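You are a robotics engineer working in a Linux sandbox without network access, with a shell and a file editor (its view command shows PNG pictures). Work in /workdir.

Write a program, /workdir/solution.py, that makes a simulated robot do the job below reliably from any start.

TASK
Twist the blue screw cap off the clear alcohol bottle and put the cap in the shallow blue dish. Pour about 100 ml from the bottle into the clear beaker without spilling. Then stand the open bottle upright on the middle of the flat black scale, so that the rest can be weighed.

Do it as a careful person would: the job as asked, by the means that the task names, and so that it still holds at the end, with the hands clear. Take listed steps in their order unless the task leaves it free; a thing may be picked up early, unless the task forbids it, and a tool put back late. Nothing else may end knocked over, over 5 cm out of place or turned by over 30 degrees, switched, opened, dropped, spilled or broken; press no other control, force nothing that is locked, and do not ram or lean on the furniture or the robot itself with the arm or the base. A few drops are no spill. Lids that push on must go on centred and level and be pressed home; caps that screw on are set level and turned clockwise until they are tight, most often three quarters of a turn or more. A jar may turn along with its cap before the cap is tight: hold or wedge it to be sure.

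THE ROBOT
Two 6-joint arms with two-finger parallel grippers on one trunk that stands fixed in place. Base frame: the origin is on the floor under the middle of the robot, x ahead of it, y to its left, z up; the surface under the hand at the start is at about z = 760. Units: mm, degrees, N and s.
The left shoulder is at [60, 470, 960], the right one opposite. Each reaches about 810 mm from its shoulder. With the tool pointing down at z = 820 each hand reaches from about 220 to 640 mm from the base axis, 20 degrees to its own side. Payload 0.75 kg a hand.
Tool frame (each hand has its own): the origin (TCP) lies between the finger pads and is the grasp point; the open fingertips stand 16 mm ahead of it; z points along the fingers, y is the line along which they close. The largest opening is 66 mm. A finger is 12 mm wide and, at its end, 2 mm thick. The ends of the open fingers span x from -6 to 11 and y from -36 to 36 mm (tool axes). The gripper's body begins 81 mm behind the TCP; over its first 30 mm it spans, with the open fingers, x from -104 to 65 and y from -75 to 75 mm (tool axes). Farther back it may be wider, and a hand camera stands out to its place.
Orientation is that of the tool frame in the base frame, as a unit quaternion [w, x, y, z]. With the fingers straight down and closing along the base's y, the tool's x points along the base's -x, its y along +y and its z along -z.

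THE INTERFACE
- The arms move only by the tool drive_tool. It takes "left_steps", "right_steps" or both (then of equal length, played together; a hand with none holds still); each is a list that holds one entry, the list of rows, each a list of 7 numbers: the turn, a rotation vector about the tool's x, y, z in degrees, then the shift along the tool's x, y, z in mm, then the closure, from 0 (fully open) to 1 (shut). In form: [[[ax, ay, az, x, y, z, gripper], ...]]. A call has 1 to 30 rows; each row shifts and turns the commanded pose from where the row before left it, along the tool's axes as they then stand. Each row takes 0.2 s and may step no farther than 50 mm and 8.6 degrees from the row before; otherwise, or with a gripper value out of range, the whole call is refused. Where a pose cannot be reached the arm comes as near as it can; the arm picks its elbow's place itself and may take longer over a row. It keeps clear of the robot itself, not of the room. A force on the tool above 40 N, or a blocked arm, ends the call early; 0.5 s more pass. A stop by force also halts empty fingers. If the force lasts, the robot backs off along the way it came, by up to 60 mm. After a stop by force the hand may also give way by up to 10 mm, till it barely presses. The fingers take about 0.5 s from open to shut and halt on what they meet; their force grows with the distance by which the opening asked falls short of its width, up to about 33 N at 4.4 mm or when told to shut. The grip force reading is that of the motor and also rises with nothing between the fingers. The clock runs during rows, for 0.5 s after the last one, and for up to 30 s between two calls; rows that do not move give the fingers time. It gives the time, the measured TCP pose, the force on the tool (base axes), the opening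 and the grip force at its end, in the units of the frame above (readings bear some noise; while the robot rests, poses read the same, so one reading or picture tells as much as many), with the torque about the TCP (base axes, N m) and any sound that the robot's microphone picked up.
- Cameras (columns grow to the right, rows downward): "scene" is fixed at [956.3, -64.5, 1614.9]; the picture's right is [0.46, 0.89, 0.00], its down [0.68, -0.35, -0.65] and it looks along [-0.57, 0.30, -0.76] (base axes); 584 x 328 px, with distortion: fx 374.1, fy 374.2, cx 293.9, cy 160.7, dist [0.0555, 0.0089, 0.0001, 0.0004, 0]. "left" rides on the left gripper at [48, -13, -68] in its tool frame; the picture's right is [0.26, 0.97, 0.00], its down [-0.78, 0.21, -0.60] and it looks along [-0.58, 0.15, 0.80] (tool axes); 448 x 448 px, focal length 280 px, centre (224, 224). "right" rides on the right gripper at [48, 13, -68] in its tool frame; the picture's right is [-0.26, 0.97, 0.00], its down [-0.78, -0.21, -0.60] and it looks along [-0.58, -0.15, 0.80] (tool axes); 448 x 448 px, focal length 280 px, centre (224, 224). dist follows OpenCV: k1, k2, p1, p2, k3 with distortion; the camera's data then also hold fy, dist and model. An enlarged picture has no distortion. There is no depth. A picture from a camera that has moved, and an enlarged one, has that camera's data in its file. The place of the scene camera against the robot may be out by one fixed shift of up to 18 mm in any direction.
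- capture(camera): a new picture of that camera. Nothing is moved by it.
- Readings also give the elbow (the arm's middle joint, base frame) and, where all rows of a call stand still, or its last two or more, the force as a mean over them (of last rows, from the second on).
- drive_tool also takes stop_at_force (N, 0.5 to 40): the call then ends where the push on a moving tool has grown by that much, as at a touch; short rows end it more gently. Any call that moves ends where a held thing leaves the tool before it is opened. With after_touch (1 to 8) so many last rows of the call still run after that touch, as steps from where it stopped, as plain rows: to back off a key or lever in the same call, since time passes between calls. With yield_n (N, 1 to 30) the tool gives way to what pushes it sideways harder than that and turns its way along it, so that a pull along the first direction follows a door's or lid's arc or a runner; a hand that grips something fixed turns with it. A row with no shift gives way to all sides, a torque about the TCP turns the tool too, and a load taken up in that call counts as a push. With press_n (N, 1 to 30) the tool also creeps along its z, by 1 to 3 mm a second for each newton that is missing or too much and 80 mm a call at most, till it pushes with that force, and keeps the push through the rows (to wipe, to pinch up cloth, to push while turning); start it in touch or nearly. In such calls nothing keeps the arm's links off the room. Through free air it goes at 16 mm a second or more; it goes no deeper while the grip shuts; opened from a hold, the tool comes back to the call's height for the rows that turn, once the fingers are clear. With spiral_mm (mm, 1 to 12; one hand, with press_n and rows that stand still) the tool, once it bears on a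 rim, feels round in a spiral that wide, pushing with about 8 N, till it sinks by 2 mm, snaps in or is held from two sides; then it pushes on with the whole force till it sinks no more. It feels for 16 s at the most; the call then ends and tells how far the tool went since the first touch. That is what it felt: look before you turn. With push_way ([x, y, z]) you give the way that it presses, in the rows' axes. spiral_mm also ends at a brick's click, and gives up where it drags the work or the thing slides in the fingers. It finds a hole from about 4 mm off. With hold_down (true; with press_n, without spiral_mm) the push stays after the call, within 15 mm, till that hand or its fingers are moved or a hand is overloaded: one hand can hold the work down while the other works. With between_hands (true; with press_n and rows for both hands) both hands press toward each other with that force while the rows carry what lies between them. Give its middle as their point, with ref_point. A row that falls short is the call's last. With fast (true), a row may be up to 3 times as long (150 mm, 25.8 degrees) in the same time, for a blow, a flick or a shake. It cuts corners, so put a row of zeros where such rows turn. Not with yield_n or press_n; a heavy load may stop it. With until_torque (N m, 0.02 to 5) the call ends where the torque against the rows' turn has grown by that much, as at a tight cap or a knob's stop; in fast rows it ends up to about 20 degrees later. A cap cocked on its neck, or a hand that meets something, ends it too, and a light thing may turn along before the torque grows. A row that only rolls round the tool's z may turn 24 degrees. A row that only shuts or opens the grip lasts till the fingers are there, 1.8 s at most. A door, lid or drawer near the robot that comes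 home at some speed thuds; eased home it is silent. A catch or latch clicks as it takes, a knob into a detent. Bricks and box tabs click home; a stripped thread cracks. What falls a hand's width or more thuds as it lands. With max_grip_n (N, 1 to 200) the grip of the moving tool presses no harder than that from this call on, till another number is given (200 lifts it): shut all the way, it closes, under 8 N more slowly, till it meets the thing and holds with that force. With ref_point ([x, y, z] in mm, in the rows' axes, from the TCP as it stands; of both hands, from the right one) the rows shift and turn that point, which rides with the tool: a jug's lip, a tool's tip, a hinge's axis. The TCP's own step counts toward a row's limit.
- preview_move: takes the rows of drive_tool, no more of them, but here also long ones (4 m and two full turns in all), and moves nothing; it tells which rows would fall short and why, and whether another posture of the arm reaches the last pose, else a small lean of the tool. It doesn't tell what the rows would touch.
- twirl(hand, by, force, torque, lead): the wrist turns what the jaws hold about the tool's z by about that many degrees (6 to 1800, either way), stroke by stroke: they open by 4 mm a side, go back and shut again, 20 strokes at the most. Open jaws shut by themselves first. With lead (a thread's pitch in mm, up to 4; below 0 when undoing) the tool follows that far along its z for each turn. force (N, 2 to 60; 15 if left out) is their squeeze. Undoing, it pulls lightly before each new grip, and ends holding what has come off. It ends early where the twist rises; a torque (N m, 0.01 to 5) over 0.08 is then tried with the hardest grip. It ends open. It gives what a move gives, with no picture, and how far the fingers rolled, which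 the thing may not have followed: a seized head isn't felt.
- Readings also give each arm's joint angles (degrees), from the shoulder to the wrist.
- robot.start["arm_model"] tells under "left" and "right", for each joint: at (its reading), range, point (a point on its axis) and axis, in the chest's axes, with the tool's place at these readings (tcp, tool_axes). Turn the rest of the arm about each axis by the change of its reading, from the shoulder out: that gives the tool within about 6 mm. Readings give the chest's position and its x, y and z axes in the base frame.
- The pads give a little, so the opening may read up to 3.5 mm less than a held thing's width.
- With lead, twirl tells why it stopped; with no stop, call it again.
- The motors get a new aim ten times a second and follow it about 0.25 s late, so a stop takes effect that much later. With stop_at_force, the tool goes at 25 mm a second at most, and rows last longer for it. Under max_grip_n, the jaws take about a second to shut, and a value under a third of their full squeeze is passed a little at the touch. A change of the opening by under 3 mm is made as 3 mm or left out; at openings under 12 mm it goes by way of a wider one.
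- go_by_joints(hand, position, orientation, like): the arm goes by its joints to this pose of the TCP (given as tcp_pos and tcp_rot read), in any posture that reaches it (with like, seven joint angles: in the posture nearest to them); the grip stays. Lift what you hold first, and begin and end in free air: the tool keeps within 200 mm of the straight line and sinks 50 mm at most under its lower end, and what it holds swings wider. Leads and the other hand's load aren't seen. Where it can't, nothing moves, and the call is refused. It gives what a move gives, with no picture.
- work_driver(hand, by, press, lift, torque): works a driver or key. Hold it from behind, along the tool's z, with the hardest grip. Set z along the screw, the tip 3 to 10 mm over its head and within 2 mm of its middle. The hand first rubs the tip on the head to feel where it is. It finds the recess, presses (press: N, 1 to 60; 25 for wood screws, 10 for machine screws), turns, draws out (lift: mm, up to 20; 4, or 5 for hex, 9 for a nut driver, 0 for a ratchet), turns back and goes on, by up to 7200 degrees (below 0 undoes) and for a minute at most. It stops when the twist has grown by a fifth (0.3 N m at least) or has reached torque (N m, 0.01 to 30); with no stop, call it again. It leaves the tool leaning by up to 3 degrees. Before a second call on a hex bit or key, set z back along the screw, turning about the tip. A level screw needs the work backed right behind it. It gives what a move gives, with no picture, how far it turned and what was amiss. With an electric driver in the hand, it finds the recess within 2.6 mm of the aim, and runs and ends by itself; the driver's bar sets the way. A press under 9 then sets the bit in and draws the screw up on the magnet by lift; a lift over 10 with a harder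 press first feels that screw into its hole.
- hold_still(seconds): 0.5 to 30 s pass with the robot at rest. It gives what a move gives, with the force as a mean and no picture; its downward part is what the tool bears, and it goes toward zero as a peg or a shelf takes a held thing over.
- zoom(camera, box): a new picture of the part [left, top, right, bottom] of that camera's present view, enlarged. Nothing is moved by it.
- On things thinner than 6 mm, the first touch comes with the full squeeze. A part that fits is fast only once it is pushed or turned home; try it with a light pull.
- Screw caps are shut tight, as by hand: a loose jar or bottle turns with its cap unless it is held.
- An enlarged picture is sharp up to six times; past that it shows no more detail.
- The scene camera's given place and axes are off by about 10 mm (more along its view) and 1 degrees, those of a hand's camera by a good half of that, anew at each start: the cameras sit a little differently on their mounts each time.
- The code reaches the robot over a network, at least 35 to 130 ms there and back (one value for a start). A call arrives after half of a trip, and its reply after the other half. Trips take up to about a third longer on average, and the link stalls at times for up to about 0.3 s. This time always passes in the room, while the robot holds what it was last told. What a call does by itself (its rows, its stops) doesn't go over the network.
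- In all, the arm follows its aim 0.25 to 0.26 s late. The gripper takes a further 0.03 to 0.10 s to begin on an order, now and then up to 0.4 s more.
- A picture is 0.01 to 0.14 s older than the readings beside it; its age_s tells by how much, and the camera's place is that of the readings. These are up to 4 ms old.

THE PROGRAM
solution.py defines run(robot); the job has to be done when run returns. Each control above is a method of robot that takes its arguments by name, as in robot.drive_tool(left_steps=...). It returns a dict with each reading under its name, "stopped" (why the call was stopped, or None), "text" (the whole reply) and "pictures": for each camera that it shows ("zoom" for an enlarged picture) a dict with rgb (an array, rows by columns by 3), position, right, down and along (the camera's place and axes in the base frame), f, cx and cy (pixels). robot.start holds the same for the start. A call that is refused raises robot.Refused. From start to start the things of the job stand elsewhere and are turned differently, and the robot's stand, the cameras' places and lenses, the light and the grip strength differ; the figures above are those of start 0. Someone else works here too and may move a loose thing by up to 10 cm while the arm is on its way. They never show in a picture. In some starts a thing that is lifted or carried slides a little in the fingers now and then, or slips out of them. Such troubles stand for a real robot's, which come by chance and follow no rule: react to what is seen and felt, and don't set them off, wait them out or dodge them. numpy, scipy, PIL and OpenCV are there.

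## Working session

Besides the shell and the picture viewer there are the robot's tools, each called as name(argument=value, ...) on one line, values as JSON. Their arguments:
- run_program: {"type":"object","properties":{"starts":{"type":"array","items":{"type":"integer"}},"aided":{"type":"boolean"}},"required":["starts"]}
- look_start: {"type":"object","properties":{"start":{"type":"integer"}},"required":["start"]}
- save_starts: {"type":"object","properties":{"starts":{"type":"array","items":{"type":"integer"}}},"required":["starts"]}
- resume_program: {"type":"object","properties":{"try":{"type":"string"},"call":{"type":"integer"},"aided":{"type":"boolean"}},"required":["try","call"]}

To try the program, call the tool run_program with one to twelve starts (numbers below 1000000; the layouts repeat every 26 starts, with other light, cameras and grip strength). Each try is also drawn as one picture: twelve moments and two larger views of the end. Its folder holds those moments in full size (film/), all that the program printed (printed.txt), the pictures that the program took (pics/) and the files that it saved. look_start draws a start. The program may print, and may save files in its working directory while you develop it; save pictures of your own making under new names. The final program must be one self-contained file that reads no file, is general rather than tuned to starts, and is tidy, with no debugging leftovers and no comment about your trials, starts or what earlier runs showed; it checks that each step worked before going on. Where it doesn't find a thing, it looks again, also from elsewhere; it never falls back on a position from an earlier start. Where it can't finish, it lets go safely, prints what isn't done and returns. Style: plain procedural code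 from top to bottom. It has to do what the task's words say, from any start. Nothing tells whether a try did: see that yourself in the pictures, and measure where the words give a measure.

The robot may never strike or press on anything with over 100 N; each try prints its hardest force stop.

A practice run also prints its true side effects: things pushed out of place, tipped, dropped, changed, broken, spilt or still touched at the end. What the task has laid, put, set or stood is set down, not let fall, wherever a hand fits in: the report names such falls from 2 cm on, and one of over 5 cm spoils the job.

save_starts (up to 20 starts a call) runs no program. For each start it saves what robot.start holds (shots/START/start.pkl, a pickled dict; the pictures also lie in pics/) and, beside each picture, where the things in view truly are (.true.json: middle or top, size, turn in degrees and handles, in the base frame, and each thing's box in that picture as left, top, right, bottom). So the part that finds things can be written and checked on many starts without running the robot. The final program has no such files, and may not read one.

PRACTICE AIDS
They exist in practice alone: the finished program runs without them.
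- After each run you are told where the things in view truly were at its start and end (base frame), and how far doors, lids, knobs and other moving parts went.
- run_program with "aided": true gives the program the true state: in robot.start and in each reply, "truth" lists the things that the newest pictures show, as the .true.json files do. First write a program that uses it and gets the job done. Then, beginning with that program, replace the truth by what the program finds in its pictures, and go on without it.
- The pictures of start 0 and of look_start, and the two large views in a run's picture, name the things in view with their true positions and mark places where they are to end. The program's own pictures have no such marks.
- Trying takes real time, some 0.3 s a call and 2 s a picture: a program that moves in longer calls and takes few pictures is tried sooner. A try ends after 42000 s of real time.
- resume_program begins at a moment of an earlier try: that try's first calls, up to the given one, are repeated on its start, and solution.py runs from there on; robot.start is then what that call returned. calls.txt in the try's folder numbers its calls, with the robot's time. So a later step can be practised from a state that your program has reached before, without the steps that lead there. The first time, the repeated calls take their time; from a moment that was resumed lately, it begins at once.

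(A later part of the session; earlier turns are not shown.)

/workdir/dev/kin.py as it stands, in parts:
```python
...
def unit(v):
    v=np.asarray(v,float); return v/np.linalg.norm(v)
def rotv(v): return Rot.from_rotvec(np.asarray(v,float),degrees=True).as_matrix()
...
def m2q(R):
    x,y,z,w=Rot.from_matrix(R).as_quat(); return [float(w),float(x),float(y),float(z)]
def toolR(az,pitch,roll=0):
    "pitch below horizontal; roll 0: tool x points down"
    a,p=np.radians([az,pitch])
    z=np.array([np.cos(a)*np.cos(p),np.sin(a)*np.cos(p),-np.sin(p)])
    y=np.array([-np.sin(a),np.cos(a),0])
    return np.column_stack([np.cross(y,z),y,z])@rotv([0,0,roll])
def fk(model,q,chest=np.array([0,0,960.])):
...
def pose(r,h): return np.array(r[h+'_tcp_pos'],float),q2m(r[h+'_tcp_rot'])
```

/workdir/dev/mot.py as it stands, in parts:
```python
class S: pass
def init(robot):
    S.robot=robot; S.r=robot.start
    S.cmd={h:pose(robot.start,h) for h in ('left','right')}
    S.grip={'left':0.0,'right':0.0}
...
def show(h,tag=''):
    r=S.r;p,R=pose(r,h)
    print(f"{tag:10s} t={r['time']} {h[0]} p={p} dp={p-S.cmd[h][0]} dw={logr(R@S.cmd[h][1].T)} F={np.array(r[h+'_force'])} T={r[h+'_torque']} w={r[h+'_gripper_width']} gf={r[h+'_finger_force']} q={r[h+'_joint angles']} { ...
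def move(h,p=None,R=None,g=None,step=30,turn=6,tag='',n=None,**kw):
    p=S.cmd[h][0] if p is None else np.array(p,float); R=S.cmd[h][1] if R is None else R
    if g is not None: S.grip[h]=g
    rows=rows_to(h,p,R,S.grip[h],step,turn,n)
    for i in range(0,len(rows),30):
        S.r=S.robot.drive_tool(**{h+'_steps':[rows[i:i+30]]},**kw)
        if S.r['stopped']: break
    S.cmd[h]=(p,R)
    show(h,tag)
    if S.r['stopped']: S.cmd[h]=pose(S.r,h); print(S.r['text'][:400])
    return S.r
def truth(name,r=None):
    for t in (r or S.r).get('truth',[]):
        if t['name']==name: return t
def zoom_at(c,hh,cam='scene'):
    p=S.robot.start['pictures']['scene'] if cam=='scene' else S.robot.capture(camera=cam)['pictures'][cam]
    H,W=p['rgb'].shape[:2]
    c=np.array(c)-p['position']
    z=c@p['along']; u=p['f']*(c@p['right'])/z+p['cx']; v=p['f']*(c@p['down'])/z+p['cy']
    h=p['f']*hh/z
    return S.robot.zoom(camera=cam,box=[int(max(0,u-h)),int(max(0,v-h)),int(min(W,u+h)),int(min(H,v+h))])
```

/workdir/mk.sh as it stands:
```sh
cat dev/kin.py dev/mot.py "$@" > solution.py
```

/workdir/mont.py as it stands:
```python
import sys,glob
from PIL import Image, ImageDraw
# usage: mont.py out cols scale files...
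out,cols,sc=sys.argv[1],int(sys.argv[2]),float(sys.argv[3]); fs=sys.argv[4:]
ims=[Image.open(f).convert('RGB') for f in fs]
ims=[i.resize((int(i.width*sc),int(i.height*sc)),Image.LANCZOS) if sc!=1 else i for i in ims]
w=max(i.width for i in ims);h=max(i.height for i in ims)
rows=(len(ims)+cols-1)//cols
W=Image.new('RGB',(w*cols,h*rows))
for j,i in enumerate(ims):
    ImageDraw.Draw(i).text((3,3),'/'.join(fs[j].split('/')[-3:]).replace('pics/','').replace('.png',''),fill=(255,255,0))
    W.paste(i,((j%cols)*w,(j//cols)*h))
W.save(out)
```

run_program(starts=[10], aided=true)

```text
start 10: the program ran to its end; ended at 13 s after 13 calls; force stops 0; side effects: none; picture: runs/006_start10/film.png
truly, at the start (base frame, mm): alcohol bottle middle [348.0, 111.0, 854.0], turned -62.0 degrees; spare dish top [553.0, 20.0, 764.0], turned -90.0 degrees; lab beaker middle [531.0, -111.0, 807.0], turned 8.0 degrees; bench scale pan top [376.0, -70.0, 778.0], turned -90.0 degrees; lid middle [348.0, 111.0, 943.0], turned -62.0 degrees; count button middle [253.0, 148.0, 810.0], slid to -0.0 (shut 0.0, open 6.0); zero button middle [253.0, 108.0, 808.0], slid to -0.0 (shut 0.0, open 4.0); bench scale tare button middle [272.0, -125.0, 779.0], slid to -0.0 (shut 0.0, open 2.0); test button middle [430.0, 285.0, 828.0], slid to -0.0 (shut 0.0, open 4.0); bench scale middle [358.0, -70.0, 769.0], turned -90.0 degrees; tester hood middle [536.0, 340.0, 862.0], turned to -0.0 degrees (shut 0.0, open 100.0); tester power switch middle [430.0, 400.0, 825.0], turned to 0.0 degrees (shut 0.0, open 24.0); lens cleaning brush middle [500.0, -225.0, 776.0], turned 2.0 degrees; greased lens barrel middle [442.0, -420.0, 872.0], turned -136.0 degrees; spare blue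 dish middle [553.0, 20.0, 772.0], turned -90.0 degrees; greased lens barrel middle [487.0, -410.0, 872.0], turned 155.0 degrees
truly, at the end (base frame, mm): alcohol bottle middle [348.0, 111.0, 854.0], turned -62.0 degrees; spare dish top [553.0, 20.0, 764.0], turned -90.0 degrees; lab beaker middle [531.0, -111.0, 807.0], turned 8.0 degrees; bench scale pan top [376.0, -70.0, 778.0], turned -90.0 degrees; lid middle [348.0, 111.0, 943.0], turned -62.0 degrees; zero button middle [253.0, 108.0, 808.0], slid to -0.0 (shut 0.0, open 4.0); count button middle [253.0, 148.0, 810.0], slid to -0.0 (shut 0.0, open 6.0); bench scale middle [358.0, -70.0, 769.0], turned -90.0 degrees; bench scale tare button middle [272.0, -125.0, 779.0], slid to -0.0 (shut 0.0, open 2.0); tester power switch middle [430.0, 400.0, 825.0], turned to 0.0 degrees (shut 0.0, open 24.0); test button middle [430.0, 285.0, 828.0], slid to -0.0 (shut 0.0, open 4.0); tester hood middle [536.0, 340.0, 862.0], turned to -0.0 degrees (shut 0.0, open 100.0); spare blue dish middle [553.0, 20.0, 772.0], turned -90.0 degrees; lens cleaning brush middle [500.0, -225.0, 776.0], turned 2.0 degrees; alcohol pump middle [704.0, 80.0, 918.0], slid to -0.0 (shut 0.0, open 13.0); grease pump middle [701.0, -80.0, 938.0], slid to -0.0 (shut 0.0, open 13.0)
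truly, parts that move: count button slides from 0 (shut) to 6 (open) mm: -0 at the start, -0 to -0 on the way, -0 at the end; zero button slides from 0 (shut) to 4 (open) mm: -0 at the start, -0 to -0 on the way, -0 at the end; bench scale tare button slides from 0 (shut) to 2 (open) mm: -0 at the start, -0 to -0 on the way, -0 at the end; test button slides from 0 (shut) to 4 (open) mm: -0 at the start, -0 to -0 on the way, -0 at the end; tester hood turns from 0 (shut) to 100 (open) degrees: -0 at the start, -0 to -0 on the way, -0 at the end; tester power switch turns from 0 (shut) to 24 (open) degrees: 0 at the start, 0 to 0 on the way, 0 at the end; grease pump slides from 0 (shut) to 13 (open) mm: -0 at the start, -0 to -0 on the way, -0 at the end; alcohol pump slides from 0 (shut) to 13 (open) mm: -0 at the start, -0 to -0 on the way, -0 at the end
away       t=2.1 l p=[ 305.   396.7 1096.4] dp=[ 5.  -3.3 -3.6] dw=[-0.2  0.1  0. ] F=[12.3 -4.6  6.1] T=[-0.03, -0.33, 0.04] w=66.0 gf=0.1 q=[16.6, -18.8, 0.0, 102.4, 0.0, 97.0, 16.5] 
pre0       t=6.2 r p=[ 289.6   -0.2 1011.8] dp=[-2.6  1.3  8.2] dw=[ 0.1 -0.9 -1.1] F=[0.2 0.9 6.7] T=[-0.27, 0.26, 0.01] w=66.0 gf=0.1 q=[64.9, 7.1, 0.0, 121.8, -173.8, 24.4, 174.2] 
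zero       t=6.9 r p=[ 289.4    0.  1011.6] dp=[-2.8  1.5  8. ] dw=[ 0.1 -1.1 -1. ] F=[-0.7  1.1  7. ] T=[-0.4, 0.24, 0.01] w=66.0 gf=0.1 q=[64.9, 7.2, 0.0, 121.8, -174.1, 24.6, 174.2] 
zero       t=7.7 r p=[ 289.4    0.  1011.3] dp=[-2.8  1.5  7.7] dw=[ 0.1 -1.1 -1. ] F=[-1.1  1.9  8. ] T=[-0.37, 0.29, 0.01] w=66.0 gf=0.0 q=[64.9, 7.2, 0.0, 121.8, -174.1, 24.6, 174.2] 
zero       t=8.5 r p=[ 289.1   -0.2 1011.1] dp=[-3.1  1.3  7.5] dw=[ 0.1 -1.1 -1. ] F=[-1.3  0.7  7.1] T=[-0.35, 0.25, 0.01] w=66.0 gf=0.1 q=[64.9, 7.2, 0.0, 121.9, -174.1, 24.6, 174.2] 
pre        t=9.2 r p=[ 289.1   -0.3 1010.9] dp=[-16.  -24.8 135. ] dw=[-0.1 -1.1 -1. ] F=[-0.9 -0.2  6.6] T=[-0.31, 0.23, -0.03] w=66.0 gf=0.1 q=[64.9, 7.2, 0.0, 121.9, -174.1, 24.6, 174.2] 
zero       t=10.0 r p=[ 289.1   -0.4 1010.7] dp=[-16.  -24.9 134.8] dw=[-0.1 -1.1 -1. ] F=[-1.4 -0.2  5.8] T=[-0.32, 0.21, -0.05] w=66.0 gf=0.0 q=[64.9, 7.2, 0.0, 121.9, -174.1, 24.7, 174.2] 
zero       t=10.8 r p=[ 289.3   -0.2 1010.2] dp=[-15.8 -24.7 134.3] dw=[-0.1 -1.1 -1. ] F=[-1.5 -0.4  5.9] T=[-0.31, 0.18, -0.03] w=66.0 gf=0.0 q=[64.9, 7.2, 0.0, 121.9, -174.1, 24.7, 174.2] 
zero       t=11.5 r p=[ 289.3   -0.2 1010. ] dp=[-15.8 -24.7 134.1] dw=[-0.1 -1.1 -1. ] F=[-1.3  0.1  5.9] T=[-0.29, 0.24, -0.03] w=66.0 gf=0.0 q=[64.9, 7.3, 0.0, 121.9, -174.1, 24.7, 174.2] 
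taken
[{'name': 'alcohol bottle', 'centre': [348.0, 111.0, 854.0], 'size': [68.0, 68.0, 188.0], 'yaw': -62.0, 'tilt': 0, 'foot_top_z': [760.0, 948.0]}, {'name': 'spare dish', 'top': [553.0, 20.0, 764.0], 'size': [78.0, 78.0], 'yaw': -90.0}, {'name': 'lab beaker', 'centre': [531.0, -111.0, 807.0], 'size': [75.0, 71.0, 95.0], 'yaw': 8.0, 'tilt': 0, 'foot_top_z': [760.0, 855.0]}]
pre        t=12.5 r p=[310.   38.6 995. ] dp=[-16.6 -29.1 132.1] dw=[-0.3 -1.  -1. ] F=[ -7.3 -11.4   1.8] T=[0.38, -0.16, -0.11] w=66.0 gf=0.1 q=[64.6, 15.7, 0.0, 112.8, -174.8, 23.7, 174.7]
```

```bash
cd /workdir; cat >> dev/kin.py <<'E'
SH={'left':np.array([60.,470,960]),'right':np.array([60.,-470,960])}
LIM=np.array([[-175,175],[-104,70],[0,0],[2,178],[-175,175],[-105,126],[-175,175]],float)
def ik(h,p,R,flip=False):
    "returns joints (flip: wrist pitch negative) and the wrist's distance"
    w=np.asarray(p,float)-199.7*R[:,2]-SH[h]
    q1=np.arctan2(w[1],w[0]); rr=np.hypot(w[0],w[1]); d=np.linalg.norm(w)
    a=np.hypot(59.5,300); off=np.arctan2(59.5,300)
    c=np.clip((d*d-a*a-300**2)/(2*a*300),-1,1); e=np.arccos(c)
    up=np.arctan2(rr,w[2])-np.arctan2(300*np.sin(e),a+300*np.cos(e))
    q2=up-off; q3=e+off
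    M=(rotv([0,0,np.degrees(q1)])@rotv([0,np.degrees(q2+q3),0])).T@R
    s=-1 if flip else 1
    q5=s*np.arccos(np.clip(M[2,2],-1,1)); q4=np.arctan2(s*M[1,2],s*M[0,2]); q6=np.arctan2(s*M[2,1],-s*M[2,0])
    m=-1 if h=='left' else 1
    return np.degrees([m*q1,q2,0,q3,m*q4,q5,m*q6]),d
E
cat >> dev/mot.py <<'E'
def jump(h,p,R,flip=False,tag='jump'):
    q,d=ik(h,p,R,flip)
    S.r=S.robot.go_by_joints(hand=h,position=[float(x) for x in p],orientation=m2q(R),like=[float(x) for x in q])
    S.cmd[h]=(np.array(p,float),R); show(h,tag); 
    extra=[l for l in S.r['text'].split('\n') if not l.startswith(('left_','right_','time','chest'))]
    if extra: print('   ',extra)
    return S.r
def settle(h,p,n=3,tol=1.0,tag='settle'):
    for i in range(n):
        e=np.array(p)-pose(S.r,h)[0]
        if np.linalg.norm(e)<tol: break
        move(h,S.cmd[h][0]+e,tag=tag)
E
sed -i "s/    if S.r\['stopped'\]: S.cmd\[h\]=pose(S.r,h); print(S.r\['text'\]\[:400\])/    extra=[l for l in S.r['text'].split('\\\\n') if not l.startswith(('left_','right_','time','chest')) and 'joints allow' not in l]\n    if extra: print('   ',extra)\n    if S.r['stopped'] or any('short' in l for l in extra): S.cmd[h]=pose(S.r,h)/" dev/mot.py
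cat > /tmp/t.py <<'E'
exec(open('dev/kin.py').read())
s=pickle.load(open('shots/0/start.pkl','rb'))
for h in ('left','right'):
    m=s['arm_model'][h]
    for q in ([10,20,0,80,30,50,-70],[-40,-20,0,120,-130,-50,20]):
        p,R,pts=fk(m,q); print(ik(h,p,R,q[5]<0))
for pit in (0,15,30,45):
  print(pit, ik('right',[348,111,850],toolR(63.6,pit),True), ik('right',[348,111,850],toolR(63.6,pit,170),True))
E
python3 /tmp/t.py; grep -n "extra" dev/mot.py | head -3
cat > dev/e1.py <<'E'
def run(robot):
    init(robot)
    b=np.array(truth('alcohol bottle')['centre'])
    move('left',[300,400,1100],tag='away')
    az=np.degrees(np.arctan2(b[1]+470,b[0]-60))
    R=toolR(az,10)
    z=R[:,2]
    g=np.array([b[0],b[1],860])
    jump('right',g-z*110+[0,0,100],R,True,tag='pre0')
    move('right',g-z*100,R,tag='pre')
    settle('right',g-z*100)
    r=robot.capture(camera='right')
    move('right',S.cmd['right'][0]+z*50,R,tag='pre')
    settle('right',g-z*50)
    zoom_at(g,100)
    r=robot.capture(camera='right')
E
sh mk.sh dev/e1.py
```

```text
(array([ 10. ,  20. ,   0. ,  80. ,  30.1,  50. , -70. ]), np.float64(499.9309075153942))
(array([ -40. ,  -20. ,    0. ,  120. , -130. ,  -50.1,   20. ]), np.float64(352.8195899708936))
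(array([ 10. ,  20. ,   0. ,  80. ,  30.1,  50. , -70. ]), np.float64(499.9076987222516))
(array([ -40. ,  -20. ,    0. ,  119.9, -130. ,  -50.1,   20. ]), np.float64(353.0235337874147))
0 (array([ 63.6,  52.7,   0. ,  91.8,   0.1, -54.5,  -0. ]), np.float64(462.0484632122905)) (array([ 63.6,  52.7,   0. ,  91.8,   0.1, -54.5, 170. ]), np.float64(462.04846321229047))
15 (array([ 63.6,  45.8,   0. ,  92.6,   0.1, -33.5,  -0.1]), np.float64(459.2852181449216)) (array([ 63.6,  45.8,   0. ,  92.6,   0.1, -33.5, 169.9]), np.float64(459.28521814492154))
30 (array([63.6, 42.2,  0. , 87.8,  0.2, -9.9, -0.2]), np.float64(475.62664779704386)) (array([ 63.6,  42.2,   0. ,  87.8,   0.2,  -9.9, 169.8]), np.float64(475.6266477970437))
45 (array([  63.6,   42.6,    0. ,   77.2,  179.9,  -15.2, -179.9]), np.float64(508.21355278917355)) (array([ 63.6,  42.6,   0. ,  77.2, 179.9, -15.2,  -9.9]), np.float64(508.21355278917355))
27:    extra=[l for l in S.r['text'].split('\n') if not l.startswith(('left_','right_','time','chest')) and 'joints allow' not in l]
28:    if extra: print('   ',extra)
29:    if S.r['stopped'] or any('short' in l for l in extra): S.cmd[h]=pose(S.r,h)
```

run_program(starts=[10], aided=true)

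```text
start 10: the program ran to its end; ended at 10 s after 10 calls; force stops 0; side effects: none; picture: runs/007_start10/film.png
truly, at the start (base frame, mm): alcohol bottle middle [348.0, 111.0, 854.0], turned -62.0 degrees; spare dish top [553.0, 20.0, 764.0], turned -90.0 degrees; lab beaker middle [531.0, -111.0, 807.0], turned 8.0 degrees; bench scale pan top [376.0, -70.0, 778.0], turned -90.0 degrees; lid middle [348.0, 111.0, 943.0], turned -62.0 degrees; count button middle [253.0, 148.0, 810.0], slid to -0.0 (shut 0.0, open 6.0); zero button middle [253.0, 108.0, 808.0], slid to -0.0 (shut 0.0, open 4.0); bench scale tare button middle [272.0, -125.0, 779.0], slid to -0.0 (shut 0.0, open 2.0); test button middle [430.0, 285.0, 828.0], slid to -0.0 (shut 0.0, open 4.0); bench scale middle [358.0, -70.0, 769.0], turned -90.0 degrees; tester hood middle [536.0, 340.0, 862.0], turned to -0.0 degrees (shut 0.0, open 100.0); tester power switch middle [430.0, 400.0, 825.0], turned to 0.0 degrees (shut 0.0, open 24.0); lens cleaning brush middle [500.0, -225.0, 776.0], turned 2.0 degrees; greased lens barrel middle [442.0, -420.0, 872.0], turned -136.0 degrees; spare blue dish middle [553.0, 20.0, 772.0], turned -90.0 degrees; greased lens barrel middle [487.0, -410.0, 872.0], turned 155.0 degrees
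truly, at the end (base frame, mm): alcohol bottle middle [348.0, 111.0, 854.0], turned -62.0 degrees; spare dish top [553.0, 20.0, 764.0], turned -90.0 degrees; lab beaker middle [531.0, -111.0, 807.0], turned 8.0 degrees; bench scale pan top [376.0, -70.0, 778.0], turned -90.0 degrees; zero button middle [253.0, 108.0, 808.0], slid to -0.0 (shut 0.0, open 4.0); lid middle [348.0, 111.0, 943.0], turned -62.0 degrees; count button middle [253.0, 148.0, 810.0], slid to -0.0 (shut 0.0, open 6.0); bench scale middle [358.0, -70.0, 769.0], turned -90.0 degrees; bench scale tare button middle [272.0, -125.0, 779.0], slid to -0.0 (shut 0.0, open 2.0); test button middle [430.0, 285.0, 828.0], slid to -0.0 (shut 0.0, open 4.0); spare blue dish middle [553.0, 20.0, 772.0], turned -90.0 degrees; tester power switch middle [430.0, 400.0, 825.0], turned to 0.0 degrees (shut 0.0, open 24.0); tester hood middle [536.0, 340.0, 862.0], turned to -0.0 degrees (shut 0.0, open 100.0); lens cleaning brush middle [500.0, -225.0, 776.0], turned 2.0 degrees; alcohol pump middle [704.0, 80.0, 918.0], slid to -0.0 (shut 0.0, open 13.0); alcohol dispenser middle [730.0, 80.0, 823.0], turned -90.0 degrees
truly, parts that move: count button slides from 0 (shut) to 6 (open) mm: -0 at the start, -0 to -0 on the way, -0 at the end; zero button slides from 0 (shut) to 4 (open) mm: -0 at the start, -0 to -0 on the way, -0 at the end; bench scale tare button slides from 0 (shut) to 2 (open) mm: -0 at the start, -0 to -0 on the way, -0 at the end; test button slides from 0 (shut) to 4 (open) mm: -0 at the start, -0 to -0 on the way, -0 at the end; tester hood turns from 0 (shut) to 100 (open) degrees: -0 at the start, -0 to -0 on the way, -0 at the end; tester power switch turns from 0 (shut) to 24 (open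) degrees: 0 at the start, 0 to 0 on the way, 0 at the end; alcohol pump slides from 0 (shut) to 13 (open) mm: -0 at the start, -0 to -0 on the way, -0 at the end; grease pump slides from 0 (shut) to 13 (open) mm: -0 at the start, -0 to -0 on the way, -0 at the end
away       t=2.2 l p=[ 305.4  396.7 1095.9] dp=[ 5.4 -3.3 -4.1] dw=[-0.1  0.1  0. ] F=[12.4 -4.6  6.1] T=[-0.03, -0.33, 0.04] w=66.0 gf=0.1 q=[16.6, -18.7, 0.0, 102.5, 0.0, 97.0, 16.5] 
pre0       t=5.5 r p=[300.6  13.5 975.6] dp=[ 0.7 -0.4 -3.5] dw=[-0.7  0.5  0.1] F=[1.3 2.  6.3] T=[-0.33, 0.33, -0.04] w=66.0 gf=0.1 q=[63.5, 15.8, 0.0, 121.1, -0.3, -36.1, 0.2] 
pre        t=6.8 r p=[302.3  19.  873.4] dp=[-2.  -3.8 -4. ] dw=[-1.3  0.6  0.3] F=[-4.  -8.5  8.2] T=[-0.39, 0.18, 0.05] w=66.0 gf=0.1 q=[63.5, 32.8, 0.0, 120.0, -0.4, -51.3, 0.1] 
settle     t=7.7 r p=[303.9  22.5 875.8] dp=[-2.3 -4.  -5.5] dw=[-1.   0.4  0.1] F=[-4.9 -8.5  5.1] T=[0.37, -0.17, 0.06] w=66.0 gf=0.1 q=[63.5, 32.9, 0.0, 119.2, -0.4, -50.9, 0.1] 
settle     t=8.5 r p=[304.3  23.3 875.9] dp=[-2.3 -3.5 -7. ] dw=[-1.2  0.5  0.2] F=[-5.8 -8.9  3.9] T=[0.38, -0.15, 0.01] w=66.0 gf=0.1 q=[63.5, 32.9, 0.0, 118.9, -0.4, -50.5, 0.1] 
settle     t=9.2 r p=[304.4  23.4 876. ] dp=[-2.1 -2.9 -8.4] dw=[-1.2  0.5  0.2] F=[-1.6 -4.3  2. ] T=[0.19, -0.13, 0.02] w=66.0 gf=0.0 q=[63.5, 33.0, 0.0, 118.8, -0.4, -50.5, 0.1] 
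pre        t=10.3 r p=[326.7  67.1 869.3] dp=[-1.7 -3.3 -6.4] dw=[-1.   0.4  0.1] F=[ -7.1 -11.3   6.5] T=[0.39, -0.08, -0.08] w=66.0 gf=0.1 q=[63.5, 39.0, 0.0, 106.8, -0.5, -44.8, 0.1]
```

```bash
cd /workdir; python3 mont.py /tmp/a.png 3 1.2 runs/007_start10/pics/00[1-9]_*.png
```

```text
(no output)
```

View /tmp/a.png

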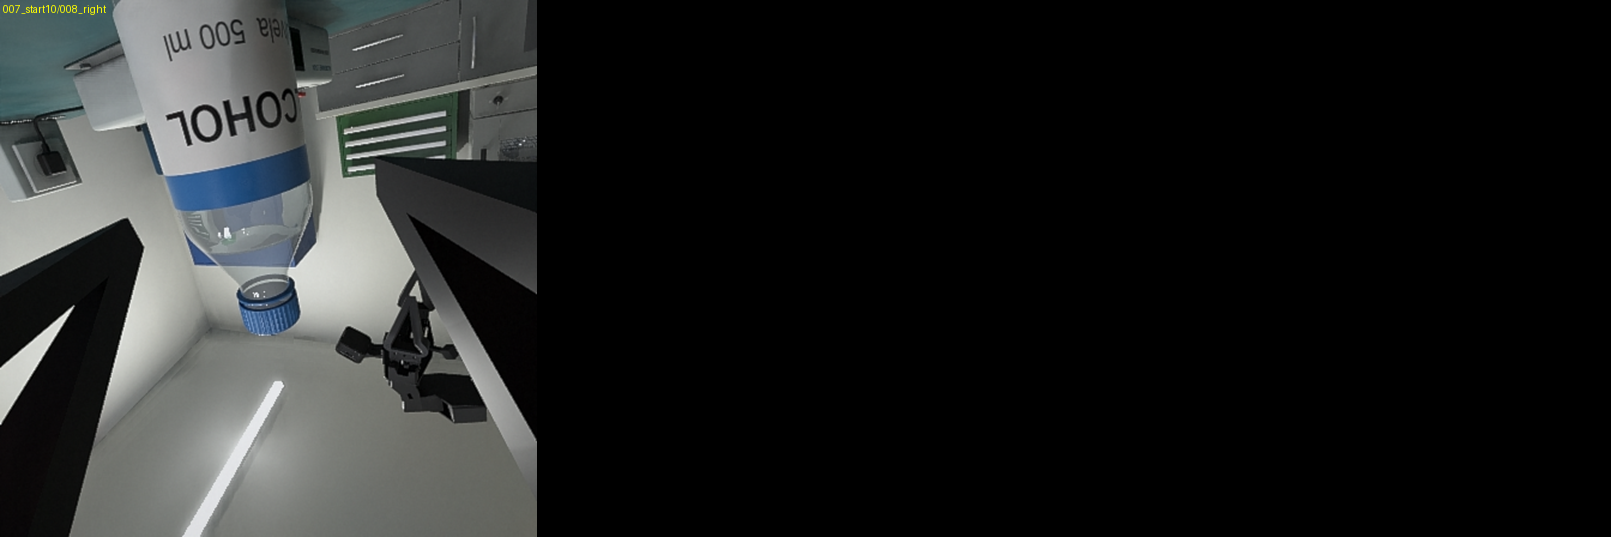

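```bash
cd /workdir; ls runs/007_start10/pics/; python3 mont.py /tmp/a.png 2 1.3 runs/007_start10/pics/01*_*.png
```

```text
000_left.json
000_left.png
000_right.json
000_right.png
000_scene.json
000_scene.png
008_right.json
008_right.png
010_zoom.json
010_zoom.png
011_right.json
011_right.png
```

View /tmp/a.png

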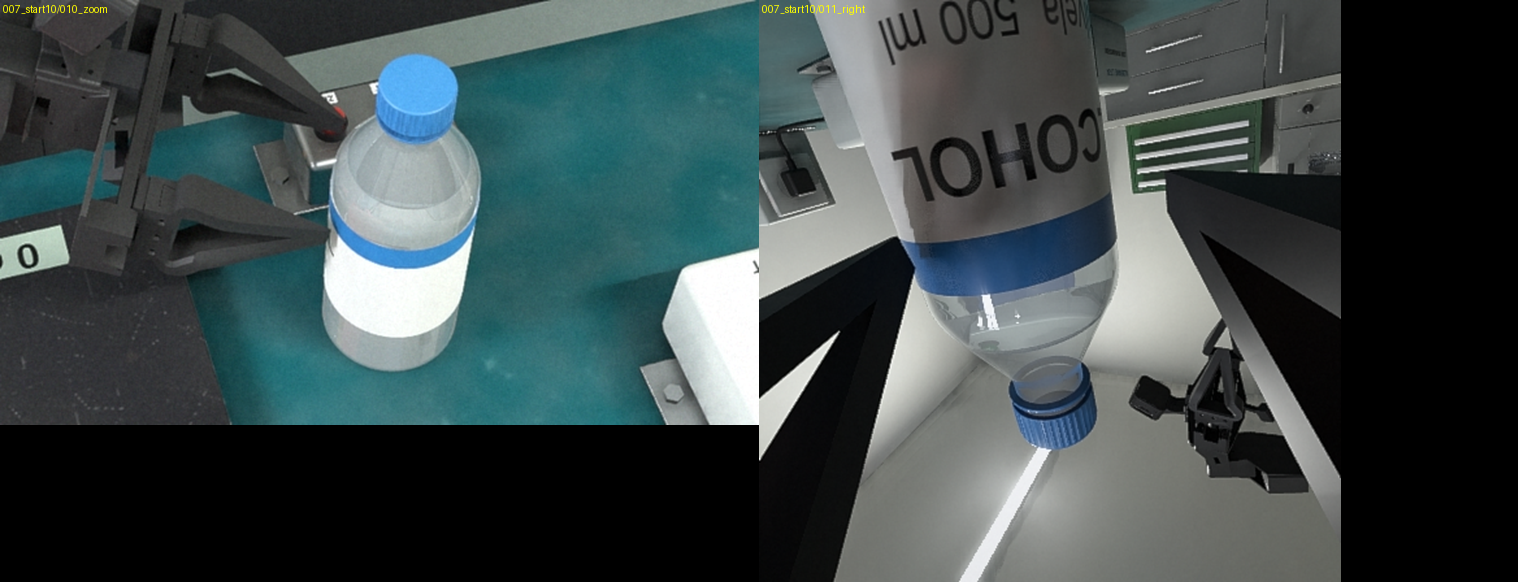

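```bash
cd /workdir; cat > dev/vis0.py <<'E'
import json
def loadpic(f):
    p=json.load(open(f+'.json'))
    for k in ('position','right','down','along'): p[k]=np.array(p[k])
    p['rgb']=cv2.imread(f+'.png')[:,:,::-1].copy()
    return p
def proj(p,X):
    d=np.asarray(X,float)-p['position']; z=d@p['along']
    return np.stack([p['f']*(d@p['right'])/z+p['cx'],p['f']*(d@p['down'])/z+p['cy']],-1)
def ray(p,u,v):
    return unit(p['along']+(u-p['cx'])/p['f']*p['right']+(v-p['cy'])/p['f']*p['down'])
def circle(c,r,n=60):
    a=np.linspace(0,2*np.pi,n,endpoint=False)
    return np.array(c)+np.stack([r*np.cos(a),r*np.sin(a),0*a],1)
E
cat > /tmp/t.py <<'E'
exec(open('dev/kin.py').read());exec(open('dev/vis0.py').read())
p=loadpic('runs/007_start10/pics/011_right')
im=cv2.resize(p['rgb'],None,fx=2,fy=2,interpolation=cv2.INTER_CUBIC)
def dr(X,c):
    for u,v in proj(p,X): cv2.circle(im,(int(u*2),int(v*2)),1,c,-1)
for z,r in ((951,17),(935,17),(870,34),(850,34),(890,34)): dr(circle([348,111,z],r),(255,0,0))
R=rotv([-1,.4,.1])@toolR(63.6,10);t=np.array([326.7,67.1,869.3])
print(R.T@(p['position']-t))
dr([t+R@[x,y,z] for x in (-6,6) for y in (-33,33) for z in np.arange(-30,17,2)],(0,255,0))
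cv2.imwrite('/tmp/a.png',im[:,:,::-1])
E
python3 /tmp/t.py
```

```text
[ 47.   13.1 -67.5]
```

View /tmp/a.png

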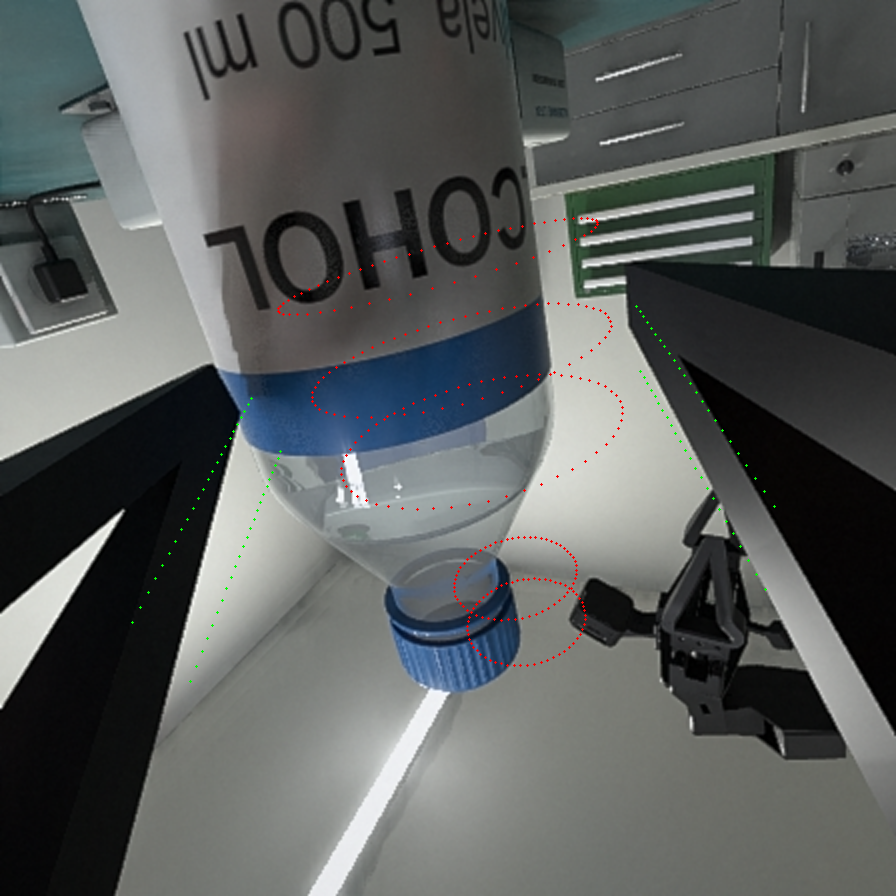

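```bash
cd /workdir; cat >> dev/mot.py <<'E'
def rel(h,d,w=(0,0,0),**kw):
    p,R=S.cmd[h]; return move(h,p+R@np.array(d,float),R@rotv(w),**kw)
def relb(h,d,w=(0,0,0),**kw):
    p,R=S.cmd[h]; return move(h,p+np.array(d,float),rotv(w)@R,**kw)
def tb(cam='scene'):
    r=S.robot.capture(camera=cam)
    print('   ',[(n,t['centre'],t['yaw'],t['tilt']) for n in ('alcohol bottle','lid') for t in [truth(n,r)] if t])
    return r
E
cat > dev/e2.py <<'E'
def run(robot):
    init(robot)
    h='right'
    rel(h,[0,-15,0],tag='side'); tb(h)
    for i in range(7):
        rel(h,[0,0,10],step=5,tag='fwd'); tb(h)
    move(h,g=1,n=5,tag='shut'); tb(h)
    relb(h,[0,0,50],tag='lift'); tb(h)
E
sh mk.sh dev/e2.py
```

```text
(no output)
```

resume_program(try="runs/007_start10", call=10, aided=true)

```text
start 10: the program ran to its end; ended at 23 s after 20 calls; force stops 0; side effects: bottle tipped; picture: runs/008_start10/film.png
truly, at the start (base frame, mm): alcohol bottle middle [348.0, 111.0, 854.0], turned -62.0 degrees; spare dish top [553.0, 20.0, 764.0], turned -90.0 degrees; lab beaker middle [531.0, -111.0, 807.0], turned 8.0 degrees; bench scale pan top [376.0, -70.0, 778.0], turned -90.0 degrees; lid middle [348.0, 111.0, 943.0], turned -62.0 degrees; count button middle [253.0, 148.0, 810.0], slid to -0.0 (shut 0.0, open 6.0); zero button middle [253.0, 108.0, 808.0], slid to -0.0 (shut 0.0, open 4.0); bench scale tare button middle [272.0, -125.0, 779.0], slid to -0.0 (shut 0.0, open 2.0); test button middle [430.0, 285.0, 828.0], slid to -0.0 (shut 0.0, open 4.0); bench scale middle [358.0, -70.0, 769.0], turned -90.0 degrees; tester hood middle [536.0, 340.0, 862.0], turned to -0.0 degrees (shut 0.0, open 100.0); tester power switch middle [430.0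, 400.0, 825.0], turned to 0.0 degrees (shut 0.0, open 24.0); lens cleaning brush middle [500.0, -225.0, 776.0], turned 2.0 degrees; greased lens barrel middle [442.0, -420.0, 872.0], turned -136.0 degrees; spare blue dish middle [553.0, 20.0, 772.0], turned -90.0 degrees; greased lens barrel middle [487.0, -410.0, 872.0], turned 155.0 degrees
truly, at the end (base frame, mm): alcohol bottle middle [482.0, 76.0, 793.0], turned 108.0 degrees; spare dish top [561.0, 9.0, 764.0], turned -89.0 degrees; lab beaker middle [531.0, -111.0, 807.0], turned 8.0 degrees; bench scale pan top [376.0, -70.0, 778.0], turned -90.0 degrees; count button middle [253.0, 148.0, 810.0], slid to -0.0 (shut 0.0, open 6.0); zero button middle [253.0, 108.0, 808.0], slid to -0.0 (shut 0.0, open 4.0); test button middle [430.0, 285.0, 828.0], slid to -0.0 (shut 0.0, open 4.0); bench scale middle [358.0, -70.0, 769.0], turned -90.0 degrees; lid middle [567.0, 104.0, 792.0], turned 108.0 degrees; spare blue dish middle [561.0, 9.0, 772.0], turned -89.0 degrees; tester hood middle [536.0, 340.0, 862.0], turned to -0.0 degrees (shut 0.0, open 100.0); bench scale tare button middle [272.0, -125.0, 779.0], slid to -0.0 (shut 0.0, open 2.0); tester power switch middle [430.0, 400.0, 825.0], turned to 0.0 degrees (shut 0.0, open 24.0); alcohol pump middle [704.0, 80.0, 918.0], slid to -0.0 (shut 0.0, open 13.0); alcohol dispenser middle [730.0, 80.0, 823.0], turned -90.0 degrees; lens cleaning brush middle [500.0, -225.0, 776.0], turned 2.0 degrees
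truly, parts that move: count button slides from 0 (shut) to 6 (open) mm: -0 at the start, -0 to -0 on the way, -0 at the end; zero button slides from 0 (shut) to 4 (open) mm: -0 at the start, -0 to -0 on the way, -0 at the end; bench scale tare button slides from 0 (shut) to 2 (open) mm: -0 at the start, -0 to -0 on the way, -0 at the end; test button slides from 0 (shut) to 4 (open) mm: -0 at the start, -0 to -0 on the way, -0 at the end; tester hood turns from 0 (shut) to 100 (open) degrees: -0 at the start, -0 to -0 on the way, -0 at the end; tester power switch turns from 0 (shut) to 24 (open) degrees: 0 at the start, 0 to 0 on the way, 0 at the end; alcohol pump slides from 0 (shut) to 13 (open) mm: -0 at the start, -0 to -0 on the way, -0 at the end; grease pump slides from 0 (shut) to 13 (open) mm: -0 at the start, -0 to -0 on the way, -0 at the end
0.3] F=[ -7.  -12.4   6.6] T=[0.31, -0.26, 0.06] w=66.0 gf=0.0 q=[61.6, 40.3, 0.0, 104.2, -2.9, -43.6, 1.5] 
    [('alcohol bottle', [348.0, 111.0, 854.0], -62.0, 0), ('lid', [348.0, 111.0, 943.0], -62.0, 0)]
fwd        t=13.7 r p=[348.3  78.7 867.4] dp=[-1.   0.1  1.5] dw=[ 0.2 -0.1 -0.2] F=[ -7.4 -12.3   7. ] T=[0.35, -0.14, -0.03] w=66.0 gf=0.1 q=[61.7, 41.6, 0.0, 101.6, -2.9, -42.5, 1.6] 
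    [('alcohol bottle', [350.0, 113.0, 855.0], -64.0, 2), ('lid', [352.0, 115.0, 944.0], -64.0, 2)]
fwd        t=14.9 r p=[351.6  87.3 865.9] dp=[-2.  -0.2  1.9] dw=[ 0.4 -0.1 -0.3] F=[ -7.7 -13.5   7.2] T=[0.37, -0.16, 0.06] w=66.0 gf=0.0 q=[61.8, 42.9, 0.0, 99.0, -2.9, -41.3, 1.8] 
    [('alcohol bottle', [353.0, 117.0, 856.0], -67.0, 5), ('lid', [359.0, 121.0, 945.0], -67.0, 5)]
fwd        t=16.2 r p=[356.   96.9 865.2] dp=[-1.9  0.6  3.1] dw=[ 0.5 -0.  -0.1] F=[ -6.8 -13.2   7.2] T=[0.36, -0.11, 0.05] w=66.0 gf=0.1 q=[61.8, 44.3, 0.0, 96.1, -2.9, -39.9, 2.0] 
    [('alcohol bottle', [359.0, 126.0, 857.0], -68.0, 10), ('lid', [370.0, 137.0, 945.0], -68.0, 10)]
fwd        t=17.4 r p=[360.6 105.1 862.7] dp=[-1.7  0.   2.5] dw=[ 0.4  0.  -0.2] F=[ -7.5 -12.1   6.5] T=[0.39, -0.15, 0.02] w=66.0 gf=0.0 q=[61.8, 45.8, 0.0, 93.3, -2.9, -38.5, 1.9] 
    [('alcohol bottle', [365.0, 135.0, 857.0], -67.0, 17), ('lid', [382.0, 155.0, 943.0], -67.0, 17)]
fwd        t=18.6 r p=[365.7 113.8 858.7] dp=[-0.9 -0.1  0.4] dw=[ 0.2  0.1 -0.3] F=[ -8.3 -13.8   6.1] T=[0.4, -0.15, 0.01] w=66.0 gf=0.1 q=[61.8, 47.5, 0.0, 90.3, -2.9, -37.0, 2.0] 
    [('alcohol bottle', [373.0, 150.0, 855.0], -66.0, 27), ('lid', [396.0, 183.0, 935.0], -66.0, 27)]
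fwd        t=19.8 r p=[370.4 122.  855.4] dp=[-0.5 -0.7 -1. ] dw=[ 0.1  0.1 -0.4] F=[ -7.5 -14.1   6.6] T=[0.36, -0.21, 0.0] w=66.0 gf=0.0 q=[61.8, 49.2, 0.0, 87.4, -2.9, -35.5, 2.0] 
    [('alcohol bottle', [480.0, 83.0, 794.0], 108.0, 90), ('lid', [565.0, 110.0, 794.0], 108.0, 90)]
shut       t=22.0 r p=[370.6 122.6 854.6] dp=[-0.3 -0.1 -1.8] dw=[ 0.1  0.2 -0.3] F=[-6.2 -8.8  5. ] T=[0.19, -0.09, -0.05] w=0.0 gf=26.4 q=[61.8, 49.3, 0.0, 87.1, -3.1, -35.5, 2.3] 
    [('alcohol bottle', [482.0, 76.0, 793.0], 108.0, 90), ('lid', [567.0, 104.0, 792.0], 108.0, 90)]
lift       t=23.0 r p=[369.2 120.4 878.3] dp=[ -1.7  -2.3 -28.1] dw=[-1.4  1.1 -0.2] F=[  6.8  14.8 -10.3] T=[0.33, -0.13, -0.03] w=0.0 gf=25.8 q=[61.8, 45.2, 0.0, 88.5, -3.7, -30.9, 3.0] 
    [('alcohol bottle', [482.0, 76.0, 793.0], 108.0, 90), ('lid', [567.0, 104.0, 792.0], 108.0, 90)]
```

```bash
cd /workdir; ls runs/008_start10/pics/ | tr '\n' ' '; python3 mont.py /tmp/a.png 3 1.1 $(ls runs/008_start10/pics/*_right.png | tail -10 | head -6)
```

```text
012_right.json 012_right.png 015_right.json 015_right.png 017_right.json 017_right.png 019_right.json 019_right.png 021_right.json 021_right.png 024_right.json 024_right.png 026_right.json 026_right.png 028_right.json 028_right.png 030_right.json 030_right.png 033_right.json 033_right.png 035_right.json 035_right.png 
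```

View /tmp/a.png

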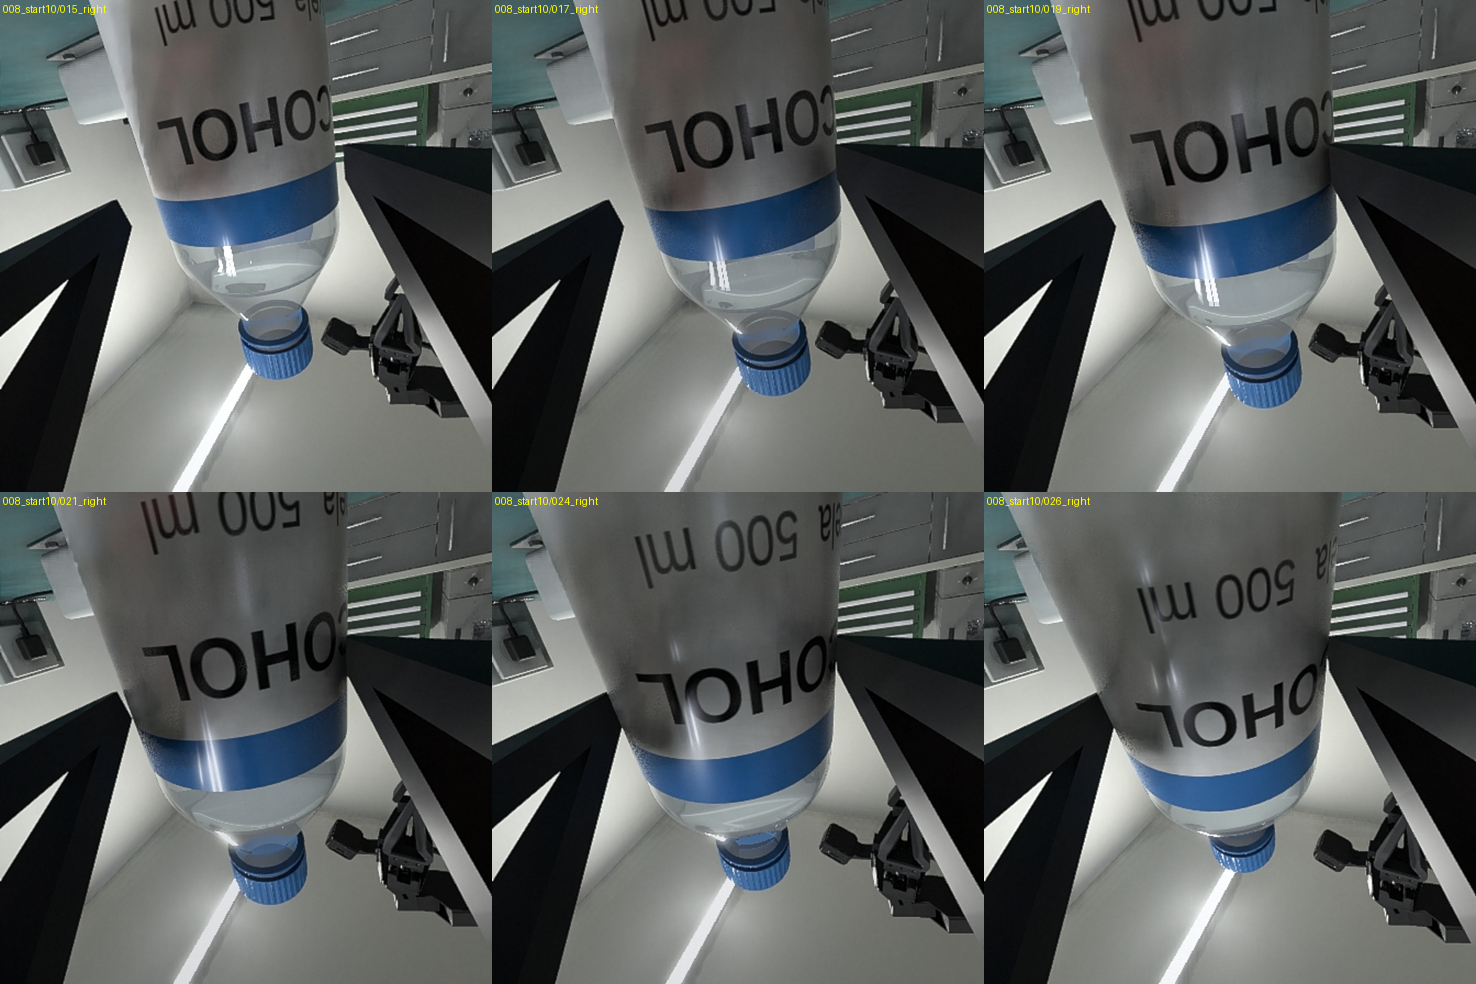

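```bash
cd /workdir; cat > dev/e2.py <<'E'
def run(robot):
    init(robot)
    h='right'
    rel(h,[0,-10,0],tag='side')
    relb(h,[0,0,60],tag='up'); move(h,tag='wait'); tb(h)
    az=np.radians(63.6)
    relb(h,[55*np.cos(az),55*np.sin(az),0],step=10,tag='fwd'); tb(h)
    for i in range(9):
        relb(h,[0,0,-10],step=5,tag='down'); tb(h)
    move(h,g=1,n=5,tag='shut'); tb(h)
    relb(h,[0,0,80],step=10,tag='lift'); tb(h)
E
sh mk.sh dev/e2.py
```

```text
(no output)
```

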